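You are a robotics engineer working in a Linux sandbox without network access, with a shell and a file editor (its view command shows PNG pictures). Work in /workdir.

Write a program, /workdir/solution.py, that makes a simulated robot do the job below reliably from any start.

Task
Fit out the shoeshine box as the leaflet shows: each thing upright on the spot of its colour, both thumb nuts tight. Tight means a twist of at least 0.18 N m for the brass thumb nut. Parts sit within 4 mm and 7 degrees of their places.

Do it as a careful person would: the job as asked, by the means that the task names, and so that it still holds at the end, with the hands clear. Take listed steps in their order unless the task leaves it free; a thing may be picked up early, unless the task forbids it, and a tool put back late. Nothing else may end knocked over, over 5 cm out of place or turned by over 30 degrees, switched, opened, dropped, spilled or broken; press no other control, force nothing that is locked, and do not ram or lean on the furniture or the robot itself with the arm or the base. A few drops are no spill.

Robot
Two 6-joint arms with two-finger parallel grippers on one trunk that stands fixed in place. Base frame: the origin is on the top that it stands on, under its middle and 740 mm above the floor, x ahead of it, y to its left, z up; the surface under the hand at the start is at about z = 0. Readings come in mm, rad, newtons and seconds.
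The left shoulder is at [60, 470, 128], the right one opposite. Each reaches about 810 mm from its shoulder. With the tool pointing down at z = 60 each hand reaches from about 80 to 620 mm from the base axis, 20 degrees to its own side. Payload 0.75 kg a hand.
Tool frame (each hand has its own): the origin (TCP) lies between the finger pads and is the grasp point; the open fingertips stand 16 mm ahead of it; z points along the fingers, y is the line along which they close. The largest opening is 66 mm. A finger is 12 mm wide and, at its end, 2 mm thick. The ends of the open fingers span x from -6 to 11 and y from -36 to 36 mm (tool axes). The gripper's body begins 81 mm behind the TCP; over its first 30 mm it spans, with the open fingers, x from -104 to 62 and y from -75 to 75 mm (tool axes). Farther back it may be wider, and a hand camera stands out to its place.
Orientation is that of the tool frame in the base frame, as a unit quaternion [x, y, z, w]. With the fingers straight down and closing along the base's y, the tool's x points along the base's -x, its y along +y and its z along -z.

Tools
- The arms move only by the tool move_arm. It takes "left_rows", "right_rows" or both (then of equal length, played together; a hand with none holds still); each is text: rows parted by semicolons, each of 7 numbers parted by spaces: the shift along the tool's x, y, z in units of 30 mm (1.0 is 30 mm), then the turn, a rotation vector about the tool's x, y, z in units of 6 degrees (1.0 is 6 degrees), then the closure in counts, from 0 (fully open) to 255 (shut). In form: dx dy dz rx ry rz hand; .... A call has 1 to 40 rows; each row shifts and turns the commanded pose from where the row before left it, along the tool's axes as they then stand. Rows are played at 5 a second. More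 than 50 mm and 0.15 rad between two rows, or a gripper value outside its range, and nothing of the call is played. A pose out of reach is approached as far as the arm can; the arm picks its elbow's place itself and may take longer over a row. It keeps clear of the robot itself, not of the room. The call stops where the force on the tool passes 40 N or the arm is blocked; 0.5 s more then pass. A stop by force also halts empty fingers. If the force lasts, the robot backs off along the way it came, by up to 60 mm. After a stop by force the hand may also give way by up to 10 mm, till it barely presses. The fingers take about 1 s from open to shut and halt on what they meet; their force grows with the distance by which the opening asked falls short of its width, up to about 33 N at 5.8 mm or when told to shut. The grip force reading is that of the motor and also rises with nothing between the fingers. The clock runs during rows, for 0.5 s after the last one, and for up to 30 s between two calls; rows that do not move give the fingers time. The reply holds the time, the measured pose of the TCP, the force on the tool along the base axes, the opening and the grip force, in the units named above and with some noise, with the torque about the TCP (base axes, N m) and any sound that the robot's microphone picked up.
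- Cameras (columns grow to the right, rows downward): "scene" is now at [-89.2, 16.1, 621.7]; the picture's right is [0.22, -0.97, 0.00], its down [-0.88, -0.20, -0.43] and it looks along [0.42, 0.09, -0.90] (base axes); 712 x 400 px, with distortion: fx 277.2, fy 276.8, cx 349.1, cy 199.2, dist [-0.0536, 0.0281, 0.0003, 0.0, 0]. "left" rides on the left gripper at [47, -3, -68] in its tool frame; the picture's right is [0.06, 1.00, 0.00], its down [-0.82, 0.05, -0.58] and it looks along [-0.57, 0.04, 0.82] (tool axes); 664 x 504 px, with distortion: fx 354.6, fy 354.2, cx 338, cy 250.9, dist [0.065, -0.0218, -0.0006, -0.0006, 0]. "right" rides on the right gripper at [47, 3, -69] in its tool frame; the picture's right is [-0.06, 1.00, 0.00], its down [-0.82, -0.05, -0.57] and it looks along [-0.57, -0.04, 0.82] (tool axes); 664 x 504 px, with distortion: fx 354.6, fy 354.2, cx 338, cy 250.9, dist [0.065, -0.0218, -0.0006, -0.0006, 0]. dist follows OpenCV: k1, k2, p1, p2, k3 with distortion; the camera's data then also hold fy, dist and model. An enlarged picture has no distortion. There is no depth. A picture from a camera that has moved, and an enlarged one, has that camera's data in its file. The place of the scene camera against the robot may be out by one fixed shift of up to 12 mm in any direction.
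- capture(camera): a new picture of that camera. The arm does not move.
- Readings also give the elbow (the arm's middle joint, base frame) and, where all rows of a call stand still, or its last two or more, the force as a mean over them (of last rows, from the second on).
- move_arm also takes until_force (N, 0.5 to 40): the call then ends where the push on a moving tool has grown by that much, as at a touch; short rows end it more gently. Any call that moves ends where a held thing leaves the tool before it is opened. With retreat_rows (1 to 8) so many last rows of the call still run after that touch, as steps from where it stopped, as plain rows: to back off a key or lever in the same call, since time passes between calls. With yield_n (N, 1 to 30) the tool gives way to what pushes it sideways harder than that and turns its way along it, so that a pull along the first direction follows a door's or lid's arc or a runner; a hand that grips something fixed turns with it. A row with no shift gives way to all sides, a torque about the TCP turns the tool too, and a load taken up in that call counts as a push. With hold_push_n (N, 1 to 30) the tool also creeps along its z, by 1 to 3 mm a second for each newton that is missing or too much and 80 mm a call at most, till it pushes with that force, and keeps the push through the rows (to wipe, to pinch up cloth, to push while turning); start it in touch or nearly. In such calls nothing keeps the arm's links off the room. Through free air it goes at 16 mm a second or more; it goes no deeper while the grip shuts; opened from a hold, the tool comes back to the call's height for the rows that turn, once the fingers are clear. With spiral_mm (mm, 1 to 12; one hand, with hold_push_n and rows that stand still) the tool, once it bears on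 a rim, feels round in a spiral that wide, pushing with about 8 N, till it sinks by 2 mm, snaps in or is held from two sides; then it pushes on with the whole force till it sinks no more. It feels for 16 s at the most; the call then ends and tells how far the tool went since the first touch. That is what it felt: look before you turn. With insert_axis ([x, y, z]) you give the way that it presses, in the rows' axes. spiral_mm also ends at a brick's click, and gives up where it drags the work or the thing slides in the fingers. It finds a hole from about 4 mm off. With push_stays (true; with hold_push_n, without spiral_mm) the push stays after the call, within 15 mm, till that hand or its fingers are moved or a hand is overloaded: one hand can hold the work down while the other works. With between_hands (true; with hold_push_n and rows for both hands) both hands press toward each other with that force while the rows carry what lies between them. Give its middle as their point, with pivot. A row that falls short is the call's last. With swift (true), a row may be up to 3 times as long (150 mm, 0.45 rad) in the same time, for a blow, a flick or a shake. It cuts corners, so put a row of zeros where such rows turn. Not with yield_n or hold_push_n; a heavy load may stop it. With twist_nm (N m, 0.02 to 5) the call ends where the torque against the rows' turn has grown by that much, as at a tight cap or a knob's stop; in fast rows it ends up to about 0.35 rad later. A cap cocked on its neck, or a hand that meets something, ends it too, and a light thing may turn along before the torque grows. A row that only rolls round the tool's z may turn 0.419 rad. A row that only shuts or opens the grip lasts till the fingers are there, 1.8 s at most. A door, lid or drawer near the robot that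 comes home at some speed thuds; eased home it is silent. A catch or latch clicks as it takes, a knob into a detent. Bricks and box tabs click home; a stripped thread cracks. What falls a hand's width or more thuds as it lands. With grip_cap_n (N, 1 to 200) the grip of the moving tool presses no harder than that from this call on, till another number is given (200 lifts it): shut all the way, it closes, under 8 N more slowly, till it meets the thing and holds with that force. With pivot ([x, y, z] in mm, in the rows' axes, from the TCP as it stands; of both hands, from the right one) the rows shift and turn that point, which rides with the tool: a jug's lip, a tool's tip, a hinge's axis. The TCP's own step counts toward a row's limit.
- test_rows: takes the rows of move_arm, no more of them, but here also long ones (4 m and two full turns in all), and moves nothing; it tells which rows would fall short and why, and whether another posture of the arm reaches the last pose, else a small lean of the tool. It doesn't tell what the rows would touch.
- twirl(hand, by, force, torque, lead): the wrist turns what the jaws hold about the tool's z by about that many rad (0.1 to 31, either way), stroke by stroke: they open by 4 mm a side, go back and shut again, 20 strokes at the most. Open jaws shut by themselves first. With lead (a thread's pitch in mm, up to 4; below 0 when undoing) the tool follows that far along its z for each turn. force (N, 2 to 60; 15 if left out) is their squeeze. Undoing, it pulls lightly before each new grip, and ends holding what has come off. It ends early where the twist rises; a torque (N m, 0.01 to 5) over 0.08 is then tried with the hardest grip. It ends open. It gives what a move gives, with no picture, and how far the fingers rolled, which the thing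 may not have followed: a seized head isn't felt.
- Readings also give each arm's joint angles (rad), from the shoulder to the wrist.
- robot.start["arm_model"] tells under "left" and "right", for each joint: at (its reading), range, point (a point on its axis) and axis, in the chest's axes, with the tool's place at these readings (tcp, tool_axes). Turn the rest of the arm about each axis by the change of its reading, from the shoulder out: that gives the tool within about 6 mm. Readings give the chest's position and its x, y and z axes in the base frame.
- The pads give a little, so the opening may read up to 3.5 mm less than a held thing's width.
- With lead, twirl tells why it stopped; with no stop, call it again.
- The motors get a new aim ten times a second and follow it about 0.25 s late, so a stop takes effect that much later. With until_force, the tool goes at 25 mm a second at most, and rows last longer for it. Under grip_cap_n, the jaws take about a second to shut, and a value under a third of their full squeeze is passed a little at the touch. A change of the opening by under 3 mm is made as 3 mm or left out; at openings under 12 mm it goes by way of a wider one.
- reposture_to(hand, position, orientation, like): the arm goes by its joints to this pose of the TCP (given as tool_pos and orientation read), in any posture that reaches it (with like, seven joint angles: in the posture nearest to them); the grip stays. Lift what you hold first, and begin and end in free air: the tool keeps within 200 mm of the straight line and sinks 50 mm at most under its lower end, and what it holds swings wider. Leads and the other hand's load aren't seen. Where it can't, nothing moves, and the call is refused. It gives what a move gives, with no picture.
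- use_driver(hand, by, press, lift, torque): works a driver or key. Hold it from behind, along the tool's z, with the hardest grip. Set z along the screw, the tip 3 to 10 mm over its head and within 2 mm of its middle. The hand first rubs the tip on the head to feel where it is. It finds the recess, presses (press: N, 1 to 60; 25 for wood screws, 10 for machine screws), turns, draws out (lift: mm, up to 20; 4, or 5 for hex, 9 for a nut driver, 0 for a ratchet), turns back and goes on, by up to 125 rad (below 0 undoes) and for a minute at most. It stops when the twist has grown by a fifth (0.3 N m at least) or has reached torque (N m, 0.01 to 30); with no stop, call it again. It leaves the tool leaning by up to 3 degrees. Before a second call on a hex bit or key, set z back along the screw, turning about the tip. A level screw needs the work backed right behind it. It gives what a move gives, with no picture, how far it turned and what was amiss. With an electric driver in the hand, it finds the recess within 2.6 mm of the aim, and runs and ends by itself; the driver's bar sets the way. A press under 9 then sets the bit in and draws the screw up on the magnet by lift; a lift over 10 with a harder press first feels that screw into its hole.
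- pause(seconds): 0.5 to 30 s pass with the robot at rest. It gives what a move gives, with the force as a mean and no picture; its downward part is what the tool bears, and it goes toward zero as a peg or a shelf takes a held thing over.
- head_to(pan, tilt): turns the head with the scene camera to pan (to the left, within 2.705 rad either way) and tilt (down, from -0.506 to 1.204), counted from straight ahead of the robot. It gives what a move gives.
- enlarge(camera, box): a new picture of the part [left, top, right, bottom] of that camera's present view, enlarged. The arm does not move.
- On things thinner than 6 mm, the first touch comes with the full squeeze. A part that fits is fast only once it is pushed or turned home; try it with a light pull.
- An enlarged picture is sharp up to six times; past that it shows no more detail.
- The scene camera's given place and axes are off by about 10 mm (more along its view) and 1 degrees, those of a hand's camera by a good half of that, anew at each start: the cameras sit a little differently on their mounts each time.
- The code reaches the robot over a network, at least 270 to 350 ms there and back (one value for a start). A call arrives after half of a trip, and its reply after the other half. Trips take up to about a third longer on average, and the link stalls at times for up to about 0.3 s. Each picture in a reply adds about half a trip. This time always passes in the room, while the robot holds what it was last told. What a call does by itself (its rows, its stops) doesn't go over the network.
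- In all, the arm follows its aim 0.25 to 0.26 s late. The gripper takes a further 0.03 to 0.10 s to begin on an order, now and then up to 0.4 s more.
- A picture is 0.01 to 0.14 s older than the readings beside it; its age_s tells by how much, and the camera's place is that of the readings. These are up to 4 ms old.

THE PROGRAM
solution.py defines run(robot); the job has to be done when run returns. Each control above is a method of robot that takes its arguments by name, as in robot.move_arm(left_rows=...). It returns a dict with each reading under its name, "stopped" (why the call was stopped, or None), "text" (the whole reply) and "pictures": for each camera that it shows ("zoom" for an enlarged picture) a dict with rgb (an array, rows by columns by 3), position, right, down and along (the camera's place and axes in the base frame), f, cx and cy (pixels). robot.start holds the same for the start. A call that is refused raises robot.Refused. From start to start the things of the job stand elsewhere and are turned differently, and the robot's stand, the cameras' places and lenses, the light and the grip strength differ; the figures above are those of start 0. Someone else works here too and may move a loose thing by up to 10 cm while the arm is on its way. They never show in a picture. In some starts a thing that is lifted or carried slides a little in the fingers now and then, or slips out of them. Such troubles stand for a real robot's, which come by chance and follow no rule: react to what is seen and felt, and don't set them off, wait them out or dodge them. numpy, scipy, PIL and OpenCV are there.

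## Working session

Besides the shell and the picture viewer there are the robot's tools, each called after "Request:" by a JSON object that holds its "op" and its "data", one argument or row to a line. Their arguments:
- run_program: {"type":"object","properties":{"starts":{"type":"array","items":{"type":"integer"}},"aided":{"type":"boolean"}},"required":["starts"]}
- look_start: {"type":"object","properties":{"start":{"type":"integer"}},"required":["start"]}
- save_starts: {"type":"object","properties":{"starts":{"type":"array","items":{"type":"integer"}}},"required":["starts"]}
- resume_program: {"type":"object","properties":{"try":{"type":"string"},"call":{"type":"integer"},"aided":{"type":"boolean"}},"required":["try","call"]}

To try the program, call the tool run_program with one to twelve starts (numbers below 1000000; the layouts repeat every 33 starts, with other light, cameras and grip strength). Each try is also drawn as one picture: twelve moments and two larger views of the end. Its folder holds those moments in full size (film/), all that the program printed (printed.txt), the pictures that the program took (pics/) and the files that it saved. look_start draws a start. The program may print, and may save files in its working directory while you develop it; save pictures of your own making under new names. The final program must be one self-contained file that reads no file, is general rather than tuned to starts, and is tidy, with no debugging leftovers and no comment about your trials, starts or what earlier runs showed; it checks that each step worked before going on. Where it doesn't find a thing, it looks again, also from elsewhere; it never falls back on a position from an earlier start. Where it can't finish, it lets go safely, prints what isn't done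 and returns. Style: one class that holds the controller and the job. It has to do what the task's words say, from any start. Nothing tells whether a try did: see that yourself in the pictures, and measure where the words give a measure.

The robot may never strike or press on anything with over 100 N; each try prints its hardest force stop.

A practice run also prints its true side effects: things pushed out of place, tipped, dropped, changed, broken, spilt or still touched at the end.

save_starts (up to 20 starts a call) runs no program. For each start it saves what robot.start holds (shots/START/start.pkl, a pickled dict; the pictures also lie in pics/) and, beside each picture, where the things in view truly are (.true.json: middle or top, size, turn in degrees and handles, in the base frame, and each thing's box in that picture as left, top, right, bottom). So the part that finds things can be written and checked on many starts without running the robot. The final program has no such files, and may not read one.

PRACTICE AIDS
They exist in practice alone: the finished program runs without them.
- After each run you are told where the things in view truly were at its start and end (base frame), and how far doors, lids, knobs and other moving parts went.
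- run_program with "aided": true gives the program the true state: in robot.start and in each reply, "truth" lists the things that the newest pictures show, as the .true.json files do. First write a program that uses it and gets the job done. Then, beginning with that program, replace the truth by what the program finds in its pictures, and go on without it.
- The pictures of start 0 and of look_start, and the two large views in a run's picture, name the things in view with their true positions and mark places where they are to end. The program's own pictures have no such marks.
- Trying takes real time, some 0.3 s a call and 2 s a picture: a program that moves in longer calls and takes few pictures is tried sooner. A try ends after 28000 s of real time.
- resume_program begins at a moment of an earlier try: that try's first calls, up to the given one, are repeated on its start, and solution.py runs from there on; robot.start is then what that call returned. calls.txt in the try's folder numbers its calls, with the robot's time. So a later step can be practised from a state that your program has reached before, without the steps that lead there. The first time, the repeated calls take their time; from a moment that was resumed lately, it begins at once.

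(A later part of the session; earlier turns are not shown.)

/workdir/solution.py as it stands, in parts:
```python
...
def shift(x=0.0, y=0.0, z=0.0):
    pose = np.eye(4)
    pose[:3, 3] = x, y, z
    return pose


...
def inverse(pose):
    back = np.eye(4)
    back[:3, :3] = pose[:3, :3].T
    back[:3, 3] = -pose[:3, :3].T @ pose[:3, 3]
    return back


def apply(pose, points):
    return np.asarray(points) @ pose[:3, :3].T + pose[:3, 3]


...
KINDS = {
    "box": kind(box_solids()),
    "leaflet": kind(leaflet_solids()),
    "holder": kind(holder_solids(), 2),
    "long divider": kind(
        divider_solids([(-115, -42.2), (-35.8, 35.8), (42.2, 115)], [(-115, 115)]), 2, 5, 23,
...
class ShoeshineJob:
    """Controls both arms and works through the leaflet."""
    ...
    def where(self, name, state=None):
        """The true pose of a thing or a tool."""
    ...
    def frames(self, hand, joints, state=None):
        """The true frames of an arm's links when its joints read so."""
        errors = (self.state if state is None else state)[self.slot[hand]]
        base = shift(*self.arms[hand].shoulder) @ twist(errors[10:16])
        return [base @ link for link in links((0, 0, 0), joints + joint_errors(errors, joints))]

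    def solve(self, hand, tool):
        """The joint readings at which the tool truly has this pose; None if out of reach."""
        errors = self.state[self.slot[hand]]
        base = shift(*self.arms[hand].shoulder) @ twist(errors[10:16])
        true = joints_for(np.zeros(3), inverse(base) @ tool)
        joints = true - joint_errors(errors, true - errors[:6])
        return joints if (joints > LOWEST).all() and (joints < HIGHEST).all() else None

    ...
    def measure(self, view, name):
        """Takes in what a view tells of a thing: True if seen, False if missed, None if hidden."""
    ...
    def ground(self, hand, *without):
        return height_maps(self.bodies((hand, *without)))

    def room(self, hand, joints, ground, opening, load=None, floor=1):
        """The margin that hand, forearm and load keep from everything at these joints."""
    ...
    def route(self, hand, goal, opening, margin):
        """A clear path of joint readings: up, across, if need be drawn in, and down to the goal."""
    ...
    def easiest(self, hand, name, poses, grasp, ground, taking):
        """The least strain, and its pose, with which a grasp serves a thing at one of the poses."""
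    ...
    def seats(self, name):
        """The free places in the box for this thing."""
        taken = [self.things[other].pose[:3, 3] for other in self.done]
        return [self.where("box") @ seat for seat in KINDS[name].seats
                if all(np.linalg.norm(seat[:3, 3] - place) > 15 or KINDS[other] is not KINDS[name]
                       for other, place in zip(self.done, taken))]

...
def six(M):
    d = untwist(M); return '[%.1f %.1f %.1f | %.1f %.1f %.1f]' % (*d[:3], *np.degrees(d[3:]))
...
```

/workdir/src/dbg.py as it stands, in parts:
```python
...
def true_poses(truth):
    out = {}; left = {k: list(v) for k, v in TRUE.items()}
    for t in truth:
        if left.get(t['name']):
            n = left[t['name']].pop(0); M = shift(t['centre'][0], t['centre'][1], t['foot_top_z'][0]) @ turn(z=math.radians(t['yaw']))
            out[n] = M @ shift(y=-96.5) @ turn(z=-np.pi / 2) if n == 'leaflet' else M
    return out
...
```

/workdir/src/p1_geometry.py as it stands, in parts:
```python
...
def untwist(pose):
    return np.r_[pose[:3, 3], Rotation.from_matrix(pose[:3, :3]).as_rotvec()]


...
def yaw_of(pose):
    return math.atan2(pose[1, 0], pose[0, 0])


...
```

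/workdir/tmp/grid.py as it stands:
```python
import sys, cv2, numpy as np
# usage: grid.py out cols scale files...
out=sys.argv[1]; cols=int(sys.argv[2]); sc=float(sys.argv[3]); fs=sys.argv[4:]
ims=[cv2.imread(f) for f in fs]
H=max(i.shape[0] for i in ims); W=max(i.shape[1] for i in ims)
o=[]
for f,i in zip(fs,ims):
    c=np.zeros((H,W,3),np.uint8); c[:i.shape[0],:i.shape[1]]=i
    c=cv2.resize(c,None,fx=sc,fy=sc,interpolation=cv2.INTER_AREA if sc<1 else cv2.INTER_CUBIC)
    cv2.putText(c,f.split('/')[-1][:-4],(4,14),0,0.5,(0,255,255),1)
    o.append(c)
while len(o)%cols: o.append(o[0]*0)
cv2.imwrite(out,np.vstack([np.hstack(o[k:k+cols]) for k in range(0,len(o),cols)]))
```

View /workdir/runs/014_start0/film.png

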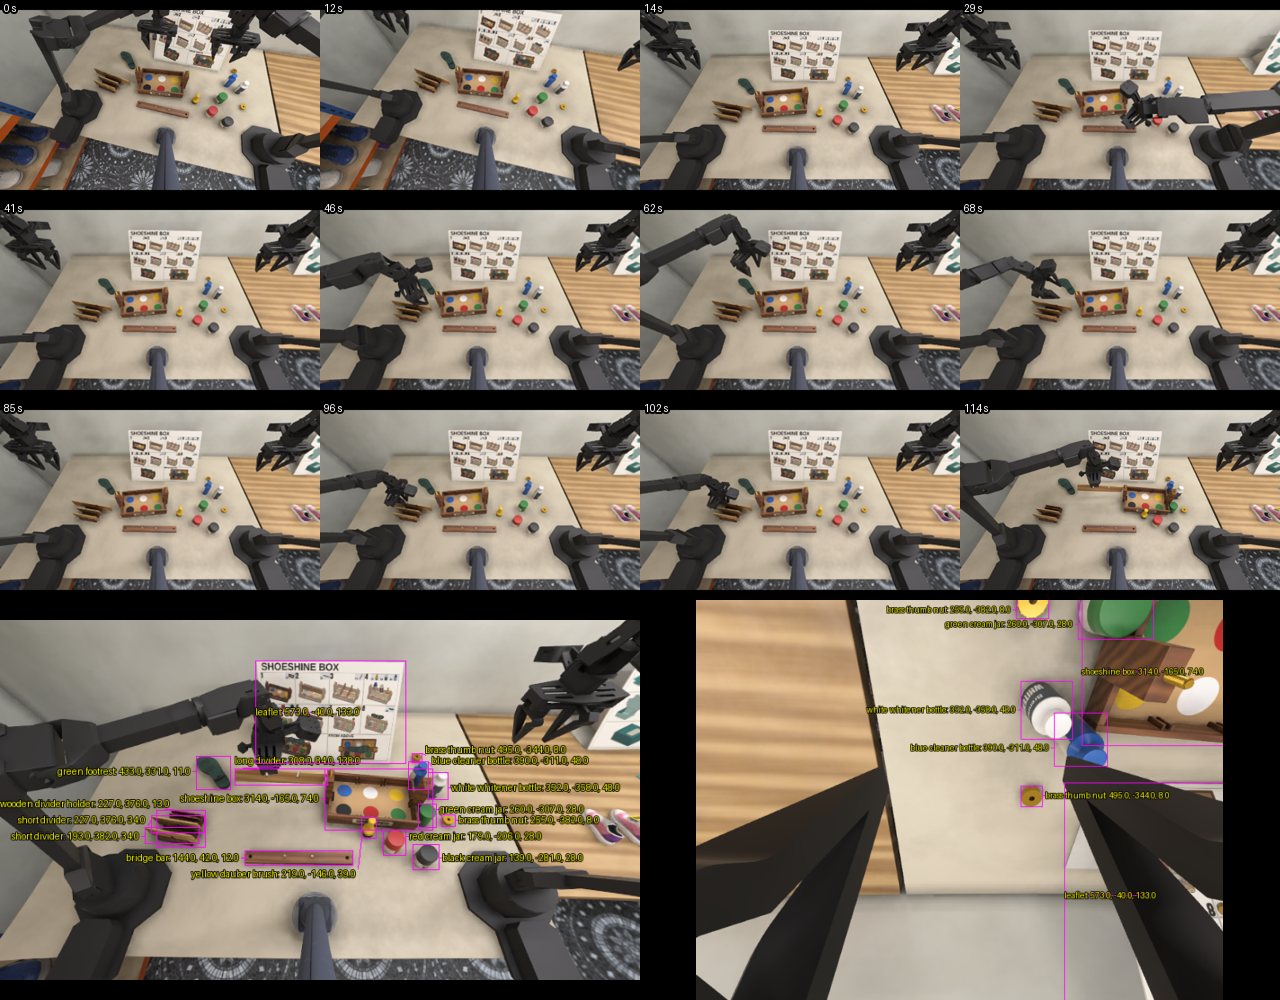

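```bash
cd /workdir; cat > dev/replay.py <<'EOF'
import sys, pickle, importlib.util
spec = importlib.util.spec_from_file_location('sol', '/workdir/solution.py'); S = importlib.util.module_from_spec(spec); sys.modules['sol'] = S; spec.loader.exec_module(S)
globals().update({k: v for k, v in vars(S).items() if not k.startswith('__')})
def load(run, n):
    d = pickle.load(open('/workdir/runs/%s/s%03d.pkl' % (run, n), 'rb'))
    j = S.ShoeshineJob.__new__(S.ShoeshineJob); vars(j).update(d['job'])
    v = SimpleNamespace(**d['view']); v.image = cv2.GaussianBlur(v.rgb.astype(np.float32) / 20, (0, 0), 0.7); v.slopes = {}
    return j, v
EOF
cat > tmp/r1.py <<'EOF'
import sys; sys.path.insert(0, '/workdir/dev')
from replay import *
j, v = load('014_start0', 40); name = 'long divider'; hand = 'left'
j.measure(v, name)
grasp = inverse(j.where(name)) @ j.where(hand)
goal = j.seats(name)[0]
cost, goal = j.easiest(hand, name, [goal], grasp, j.ground(hand), False)
tool = shift(z=117) @ goal @ grasp
path = j.route(hand, j.solve(hand, tool), 5, 14)
load_ = apply(inverse(grasp), KINDS[name].skin); g = j.ground(hand)
for q in path:
    T = j.frames(hand, q)[2] @ inverse(grasp)
    print(six(T), j.room(hand, q, g, 5, load_), q)
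print(six(j.where('box')))
j2, v2 = load('014_start0', 42); print(six(j2.where(name)), six(j2.where(hand)), six(tool))
EOF
python tmp/r1.py
```

```text
[260.4 376.6 58.4 | -0.8 1.2 -99.5] 14 [-0.41 -0.16  2.2   0.07  1.09  1.33]
[260.4 376.6 78.4 | -0.8 1.2 -99.5] 26 [-0.41 -0.19  2.16  0.07  1.17  1.33]
[260.4 376.6 98.4 | -0.8 1.2 -99.5] 26 [-0.41 -0.22  2.11  0.07  1.24  1.33]
[260.4 376.6 118.4 | -0.8 1.2 -99.5] 26 [-0.41 -0.24  2.05  0.07  1.32  1.33]
[260.4 376.6 138.4 | -0.8 1.2 -99.5] 26 [-0.41 -0.26  2.    0.07  1.39  1.33]
[260.4 376.6 138.4 | -0.8 1.2 -99.5] 26 [-0.41 -0.26  2.    0.07  1.39  1.33]
[267.1 367.7 143.5 | -0.7 1.1 -98.8] 26 [-0.44 -0.23  1.96  0.07  1.4   1.29]
[273.6 358.4 148.4 | -0.7 1.1 -98.2] 26 [-0.46 -0.2   1.92  0.07  1.41  1.25]
[279.7 348.8 153.1 | -0.7 1.1 -97.5] 26 [-0.49 -0.17  1.88  0.07  1.42  1.22]
[285.5 338.7 157.4 | -0.6 1.1 -96.9] 14 [-0.51 -0.14  1.84  0.07  1.43  1.18]
[290.9 328.4 161.6 | -0.6 1.0 -96.2] 14 [-0.54 -0.11  1.8   0.07  1.44  1.14]
[296.0 317.7 165.4 | -0.5 1.0 -95.6] 14 [-0.56 -0.08  1.75  0.07  1.45  1.11]
[300.6 306.7 169.0 | -0.5 1.0 -94.9] 26 [-0.59 -0.05  1.71  0.07  1.46  1.07]
[304.8 295.3 172.3 | -0.5 0.9 -94.3] 26 [-0.61 -0.02  1.67  0.07  1.47  1.03]
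[308.5 283.7 175.4 | -0.4 0.9 -93.6] 26 [-0.64  0.01  1.63  0.07  1.48  1.  ]
[311.8 271.9 178.2 | -0.4 0.9 -93.0] 26 [-0.66  0.04  1.59  0.07  1.49  0.96]
[314.5 259.8 180.7 | -0.4 0.8 -92.3] 26 [-0.69  0.07  1.55  0.07  1.5   0.92]
[316.8 247.5 183.0 | -0.3 0.8 -91.7] 26 [-0.72  0.1   1.51  0.07  1.51  0.89]
[318.6 235.0 185.0 | -0.3 0.8 -91.0] 26 [-0.74  0.13  1.47  0.07  1.52  0.85]
[319.8 222.4 186.7 | -0.3 0.7 -90.3] 26 [-0.77  0.16  1.43  0.07  1.53  0.81]
[320.5 209.6 188.2 | -0.3 0.7 -89.7] 26 [-0.79  0.19  1.39  0.07  1.54  0.78]
[320.7 196.7 189.4 | -0.2 0.7 -89.0] 26 [-0.82  0.22  1.35  0.07  1.55  0.74]
[320.3 183.7 190.4 | -0.2 0.6 -88.4] 26 [-0.84  0.25  1.31  0.07  1.56  0.7 ]
[319.3 170.7 191.1 | -0.2 0.6 -87.7] 26 [-0.87  0.28  1.27  0.07  1.57  0.67]
[317.7 157.7 191.5 | -0.2 0.6 -87.1] 26 [-0.89  0.31  1.23  0.06  1.58  0.63]
[315.6 144.6 191.7 | -0.2 0.5 -86.4] 26 [-0.92  0.34  1.19  0.06  1.59  0.59]
[312.9 131.6 191.6 | -0.2 0.5 -85.8] 26 [-0.94  0.37  1.15  0.06  1.6   0.56]
[309.6 118.6 191.3 | -0.2 0.5 -85.1] 26 [-0.97  0.4   1.11  0.06  1.61  0.52]
[305.8 105.7 190.8 | -0.1 0.4 -84.5] 26 [-0.99  0.43  1.07  0.06  1.62  0.48]
[301.3 92.9 190.0 | -0.1 0.4 -83.8] 26 [-1.02  0.46  1.03  0.06  1.63  0.45]
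[296.3 80.3 188.9 | -0.1 0.4 -83.2] 26 [-1.05  0.49  0.99  0.06  1.64  0.41]
[296.3 80.3 188.9 | -0.1 0.4 -83.2] 26 [-1.05  0.49  0.99  0.06  1.64  0.41]
[296.3 80.3 168.9 | -0.1 0.4 -83.2] 26 [-1.05  0.48  1.07  0.06  1.57  0.41]
[296.3 80.3 148.9 | -0.1 0.4 -83.2] 4 [-1.04  0.48  1.13  0.06  1.5   0.41]
[296.3 80.3 128.9 | -0.1 0.4 -83.2] 4 [-1.04  0.49  1.19  0.06  1.44  0.41]
[296.2 80.3 -0.1 | -0.1 0.4 -83.2]
[307.8 88.5 135.2 | 0.7 -0.3 -81.2] [305.2 103.3 173.2 | -117.3 -136.3 -1.1] [294.8 95.2 166.9 | -119.3 -133.8 0.0]
```

View /workdir/runs/014_start0/v042_left.jpg

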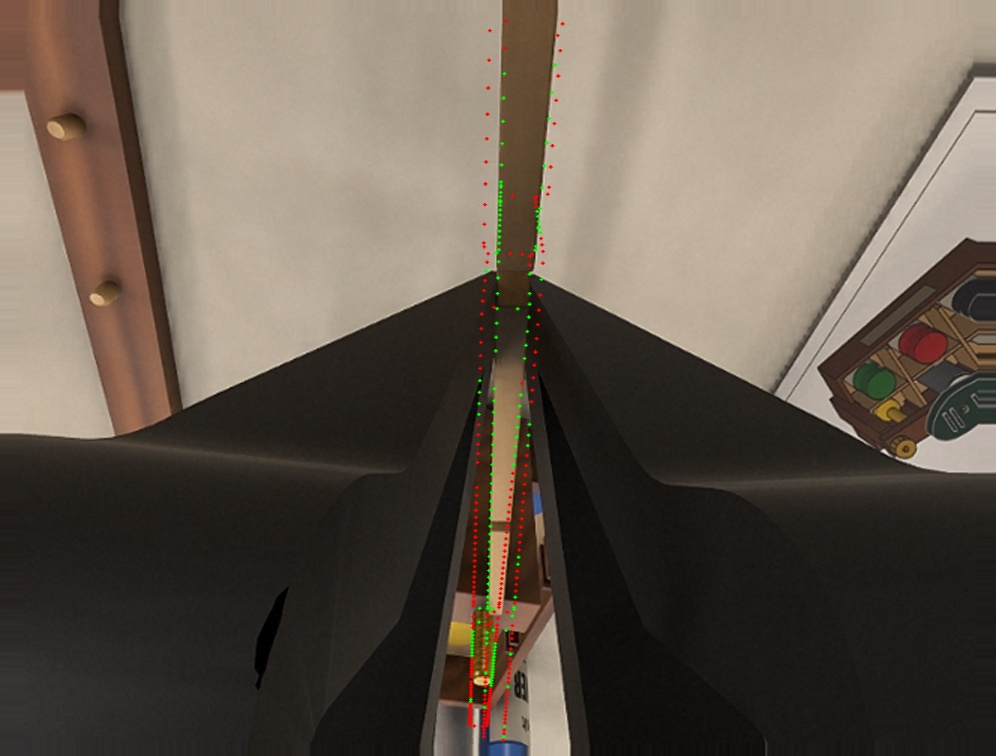

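```bash
cd /workdir; cat runs/014_start0/printed.txt; ls runs/014_start0/film runs/014_start21/film; python tmp/grid.py tmp/g.png 2 0.8 runs/014_start0/v032_left.jpg runs/014_start0/v040_left.jpg runs/014_start21/v044_left.jpg runs/014_start21/v046_left.jpg
```

```text
the long divider has turned in the fingers
runs/014_start0/film:
00_0s.png
01_12s.png
02_14s.png
03_29s.png
04_41s.png
05_46s.png
06_62s.png
07_68s.png
08_85s.png
09_96s.png
10_102s.png
11_114s.png

runs/014_start21/film:
00_0s.png
01_12s.png
02_22s.png
03_35s.png
04_48s.png
05_59s.png
06_80s.png
07_95s.png
08_106s.png
09_123s.png
10_136s.png
11_146s.png
```

View /workdir/tmp/g.png

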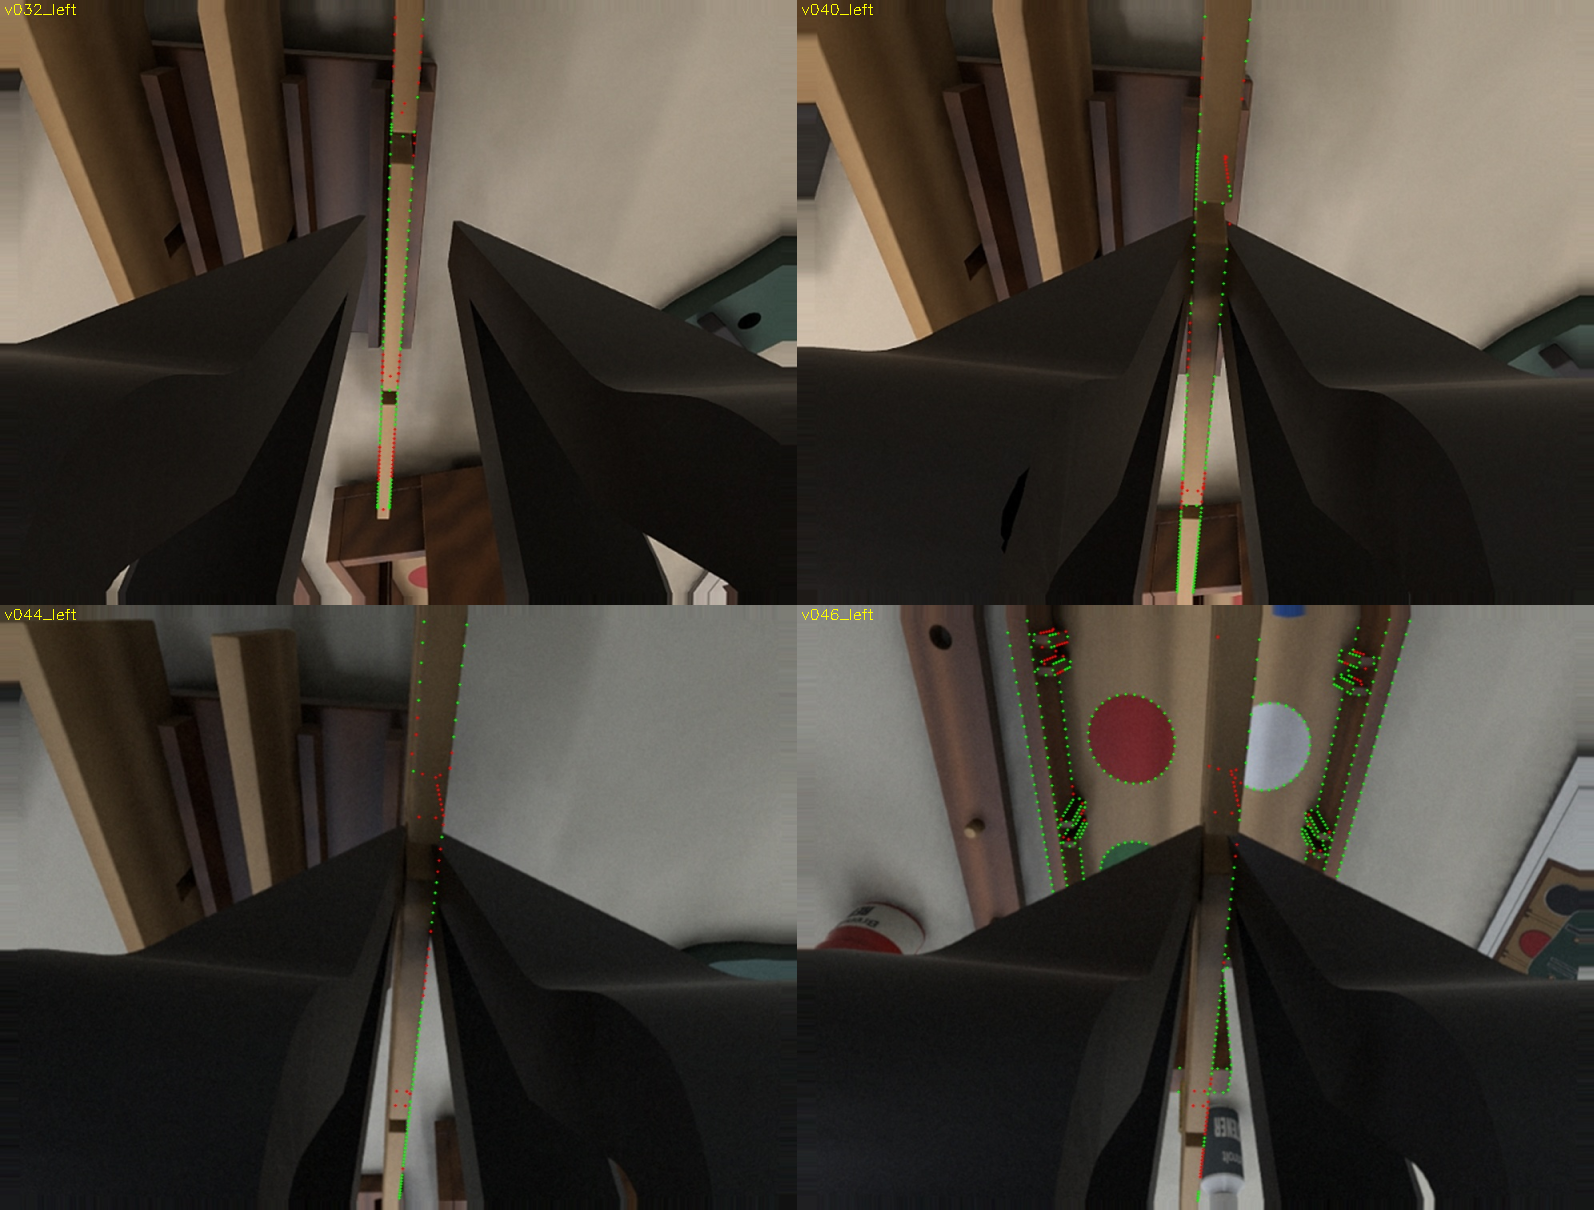

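View /workdir/runs/014_start21/v047_scene.jpg

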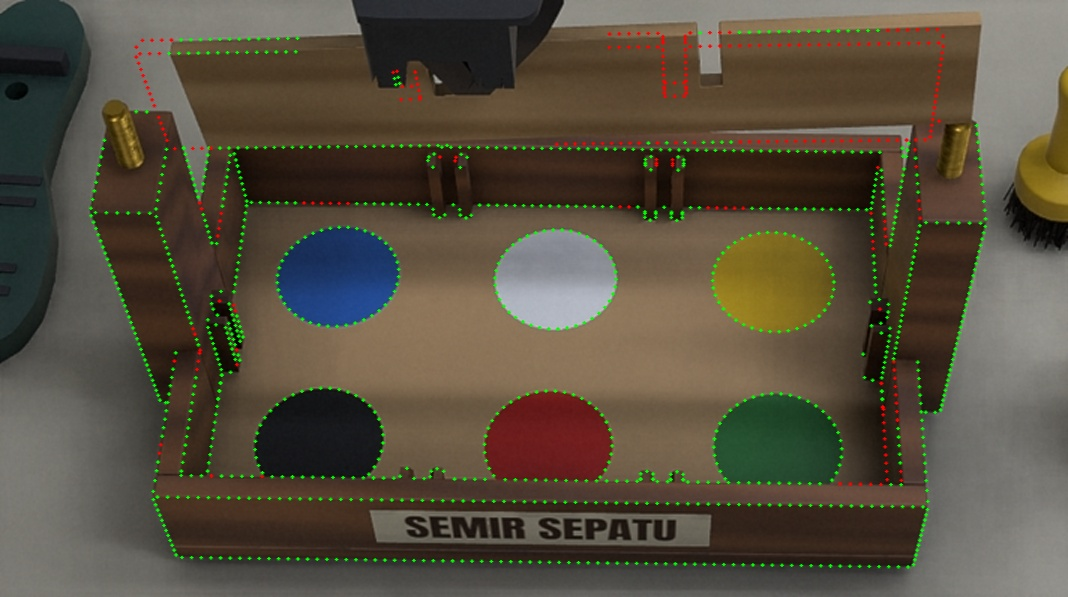

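```bash
cd /workdir; cat > tmp/r2.py <<'EOF'
import sys, json; sys.path.insert(0, '/workdir/dev')
from replay import *
for n in range(0,33):
    t = json.load(open('/workdir/shots/%d/pics/000_scene.true.json' % n))
    if isinstance(t, dict): t = t.get('things', t)
    P = true_poses(t)
    if 'holder' in P:
        print(n, six(P['box']), six(P['holder']), *[ '%.1f %.1f %.1f;' % (*untwist(inverse(P['holder']) @ P[k])[:2], np.degrees(yaw_of(inverse(P['holder']) @ P[k]))) for k in ('long divider', 'short divider 1', 'short divider 2') if k in P])
EOF
python tmp/r2.py
```

```text
0 [297.0 81.0 0.0 | 0.0 0.0 -83.0] [231.0 374.0 0.0 | -0.0 -0.0 -100.0] -1.2 35.3 -0.0; -0.0 -34.5 -0.0; 0.0 0.0 -0.0;
1 [419.0 -5.0 0.0 | 0.0 0.0 91.0] [216.0 303.0 0.0 | 0.0 0.0 -59.0] 0.0 35.0 -0.0; -0.0 -35.0 -0.0; 0.0 0.0 -0.0;
2 [385.0 55.0 0.0 | 0.0 0.0 -80.0] [281.0 339.0 0.0 | 0.0 0.0 -74.0] -0.5 34.5 -0.0; -0.7 -35.2 -0.0; 0.0 0.0 -0.0;
3 [331.0 68.0 0.0 | 0.0 0.0 -88.0] [254.0 342.0 0.0 | -0.0 -0.0 -99.0] -0.4 34.4 -0.0; -0.5 -35.5 -0.0; 0.0 0.0 -0.0;
4 [337.0 71.0 0.0 | 0.0 0.0 -90.0] [240.0 374.0 0.0 | 0.0 0.0 -90.0] 0.0 35.0 0.0; 0.0 -35.0 0.0; 0.0 0.0 0.0;
5 [354.0 -89.0 0.0 | 0.0 0.0 92.0] [266.0 318.0 0.0 | 0.0 0.0 -90.0] 0.0 35.0 0.0; 0.0 -35.0 0.0; 0.0 0.0 0.0;
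6 [334.0 5.0 0.0 | 0.0 0.0 -89.0] [231.0 334.0 0.0 | 0.0 0.0 -87.0] -0.2 35.1 0.0; 0.2 -35.1 0.0; 0.0 0.0 0.0;
7 [330.0 32.0 0.0 | -0.0 -0.0 -96.0] [289.0 326.0 0.0 | 0.0 0.0 -78.0] 0.2 34.7 0.0; -0.2 -34.7 0.0; 0.0 0.0 0.0;
8 [367.0 -26.0 0.0 | -0.0 -0.0 -94.0] [190.0 283.0 0.0 | 0.0 0.0 -90.0] -1.0 35.0 0.0; 0.0 -35.0 0.0; 0.0 0.0 0.0;
9 [404.0 3.0 0.0 | 0.0 0.0 88.0] [244.0 312.0 0.0 | 0.0 0.0 -89.0] -0.4 34.0 0.0; -0.6 -35.0 0.0; 0.0 0.0 0.0;
10 [337.0 -67.0 0.0 | 0.0 0.0 -89.0] [186.0 261.0 0.0 | 0.0 0.0 -85.0] 0.1 35.1 -0.0; -0.1 -35.1 -0.0; 0.0 0.0 -0.0;
11 [340.0 80.0 0.0 | 0.0 0.0 -89.0] [294.0 355.0 0.0 | -0.0 -0.0 -113.0] -0.5 34.5 -0.0; -0.4 -34.9 -0.0; 0.0 0.0 -0.0;
12 [337.0 -31.0 0.0 | -0.0 -0.0 -92.0] [195.0 244.0 0.0 | -0.0 -0.0 -110.0] -1.0 34.8 -0.0; 0.0 -35.1 -0.0; 0.0 0.0 -0.0;
13 [350.0 85.0 0.0 | -0.0 -0.0 -95.0] [207.0 348.0 0.0 | 0.0 0.0 -61.0] -1.2 35.0 0.0; -0.2 -35.4 0.0; 0.0 0.0 0.0;
14 [325.0 -41.0 0.0 | -0.0 -0.0 -91.0] [338.0 226.0 0.0 | 0.0 0.0 -85.0] -0.9 35.2 -0.0; -0.1 -35.1 -0.0; 0.0 0.0 -0.0;
15 [332.0 47.0 0.0 | 0.0 0.0 178.0] [227.0 276.0 0.0 | 0.0 0.0 -67.0] -0.4 34.9 -0.0; -0.9 -35.5 -0.0; 0.0 0.0 -0.0;
16 [378.0 54.0 0.0 | -0.0 -0.0 -105.0] [285.0 397.0 0.0 | 0.0 0.0 -89.0] -0.4 35.0 0.0; -0.6 -35.0 0.0; 0.0 0.0 0.0;
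17 [403.0 83.0 0.0 | -0.0 -0.0 -97.0] [274.0 365.0 0.0 | -0.0 -0.0 -110.0] -0.0 35.1 -0.0; 0.0 -35.1 -0.0; 0.0 0.0 -0.0;
18 [320.0 -60.0 0.0 | -0.0 -0.0 -95.0] [237.0 298.0 0.0 | 0.0 0.0 -87.0] -0.2 35.1 0.0; 0.2 -35.1 0.0; 0.0 0.0 0.0;
19 [334.0 92.0 0.0 | 0.0 0.0 -89.0] [241.0 409.0 0.0 | 0.0 0.0 -88.0] 0.2 35.0 0.0; -0.2 -35.0 0.0; 0.0 0.0 0.0;
20 [395.0 -44.0 0.0 | -0.0 -0.0 -99.0] [329.0 300.0 0.0 | 0.0 0.0 -80.0] -1.0 34.7 -0.0; 0.0 -34.5 -0.0; 0.0 0.0 -0.0;
21 [323.0 42.0 0.0 | 0.0 0.0 -90.0] [217.0 346.0 0.0 | -0.0 -0.0 -100.0] -1.2 35.3 -0.0; -0.0 -34.5 -0.0; 0.0 0.0 -0.0;
22 [345.0 -10.0 0.0 | 0.0 0.0 -83.0] [252.0 295.0 0.0 | 0.0 0.0 -75.0] 0.1 35.2 -0.0; 0.2 -34.2 -0.0; 0.0 0.0 -0.0;
23 [337.0 -44.0 0.0 | 0.0 0.0 -89.0] [281.0 257.0 0.0 | 0.0 0.0 -81.0] -0.6 34.5 0.0; -0.5 -35.4 0.0; 0.0 0.0 0.0;
24 [318.0 30.0 0.0 | -0.0 -0.0 -91.0] [287.0 333.0 0.0 | 0.0 0.0 -87.0] -0.2 35.1 0.0; 0.2 -35.1 0.0; 0.0 0.0 0.0;
25 [350.0 -19.0 0.0 | -0.0 -0.0 -91.0] [130.0 199.0 0.0 | -0.0 -0.0 -91.0] 0.4 35.0 0.0; 0.6 -35.0 0.0; 0.0 0.0 0.0;
26 [282.0 -21.0 0.0 | 0.0 0.0 -88.0] [155.0 261.0 0.0 | 0.0 0.0 -75.0] -0.2 34.2 -0.0; -0.1 -35.2 -0.0; 0.0 0.0 -0.0;
27 [284.0 18.0 0.0 | -0.0 -0.0 -95.0] [260.0 292.0 0.0 | 0.0 0.0 -63.0] -0.2 34.9 -0.0; 0.2 -34.9 -0.0; 0.0 0.0 -0.0;
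28 [349.0 62.0 0.0 | 0.0 0.0 -88.0] [185.0 308.0 0.0 | -0.0 -0.0 -105.0] 0.2 34.2 -0.0; 0.1 -35.2 -0.0; 0.0 0.0 -0.0;
29 [324.0 56.0 0.0 | 0.0 0.0 -90.0] [267.0 391.0 0.0 | 0.0 0.0 -88.0] -0.8 35.0 0.0; -0.2 -35.0 0.0; 0.0 0.0 0.0;
30 [300.0 -123.0 0.0 | 0.0 0.0 94.0] [141.0 233.0 0.0 | 0.0 0.0 -69.0] 0.6 35.1 0.0; 0.3 -35.5 0.0; 0.0 0.0 0.0;
31 [306.0 72.0 0.0 | 0.0 0.0 -88.0] [215.0 401.0 0.0 | -0.0 -0.0 -102.0] 0.8 34.9 -0.0; 0.2 -34.7 -0.0; 0.0 0.0 -0.0;
32 [334.0 68.0 0.0 | 0.0 0.0 109.0] [227.0 375.0 0.0 | 0.0 0.0 -86.0] 0.4 35.1 -0.0; 0.6 -35.1 -0.0; 0.0 0.0 -0.0;
```

```bash
cd /workdir; grep -n "divider\|holder" runs/014_start21/log.txt | head; python tmp/grid.py tmp/g.png 2 0.8 runs/014_start21/v034_left.jpg runs/014_start21/v036_left.jpg runs/014_start0/v030_left.jpg runs/014_start0/v008_scene.jpg
```

```text
15:   8 scene sees holder: share 0.62 n 83 surprise 2.9 move [3.8 9.1 0.0 | -0.1 0.0 -0.5] sd [0.45 0.31 0.69] 0.08s
16:   8 scene sees long divider: share 0.90 n 129 surprise 1.1 move [0.6 -3.8 -0.1 | 0.0 -0.0 0.4] sd [0.47 0.3  0.58] 0.05s
17:   8 scene sees short divider 1: share 0.81 n 73 surprise 1.0 move [-0.4 -2.8 0.0 | -0.1 -0.0 0.5] sd [0.54 0.27 0.62] 0.03s
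18:   8 scene sees short divider 2: share 0.76 n 85 surprise 0.8 move [-0.3 -1.9 -0.0 | -0.1 -0.0 0.5] sd [0.53 0.28 0.57] 0.04s
44:== 32 PLAN long divider left cost 0.3 direct True grasp [-16.4 -0.0 38.8 | 0.0 180.0 0.0]
45:   34 left sees long divider: share 0.67 n 72 surprise 4.4 move [-9.0 -0.8 -0.2 | 0.1 -0.0 0.2] sd [0.63 0.14 0.57] 0.08s
46:   36 left sees long divider: share 0.74 n 82 surprise 2.0 move [-1.0 0.2 0.1 | 0.0 -0.0 0.1] sd [0.49 0.14 0.56] 0.04s
51:   44 left sees long divider: share 0.67 n 96 surprise 0.8 move [-0.3 0.2 -0.7 | -0.1 0.2 0.4] sd [0.76 0.53 0.67] 0.10s
53:   46 left sees long divider: share 0.57 n 84 surprise 1.4 move [-0.1 -0.0 -0.1 | -0.0 -0.6 0.2] sd [0.84 0.52 0.76] 0.07s
57:   47 scene sees long divider: share 0.34 n 248 surprise 1.5 move [0.8 0.4 -0.7 | 0.5 -0.8 -0.1] sd [0.31 0.27 0.31] 0.08s
```

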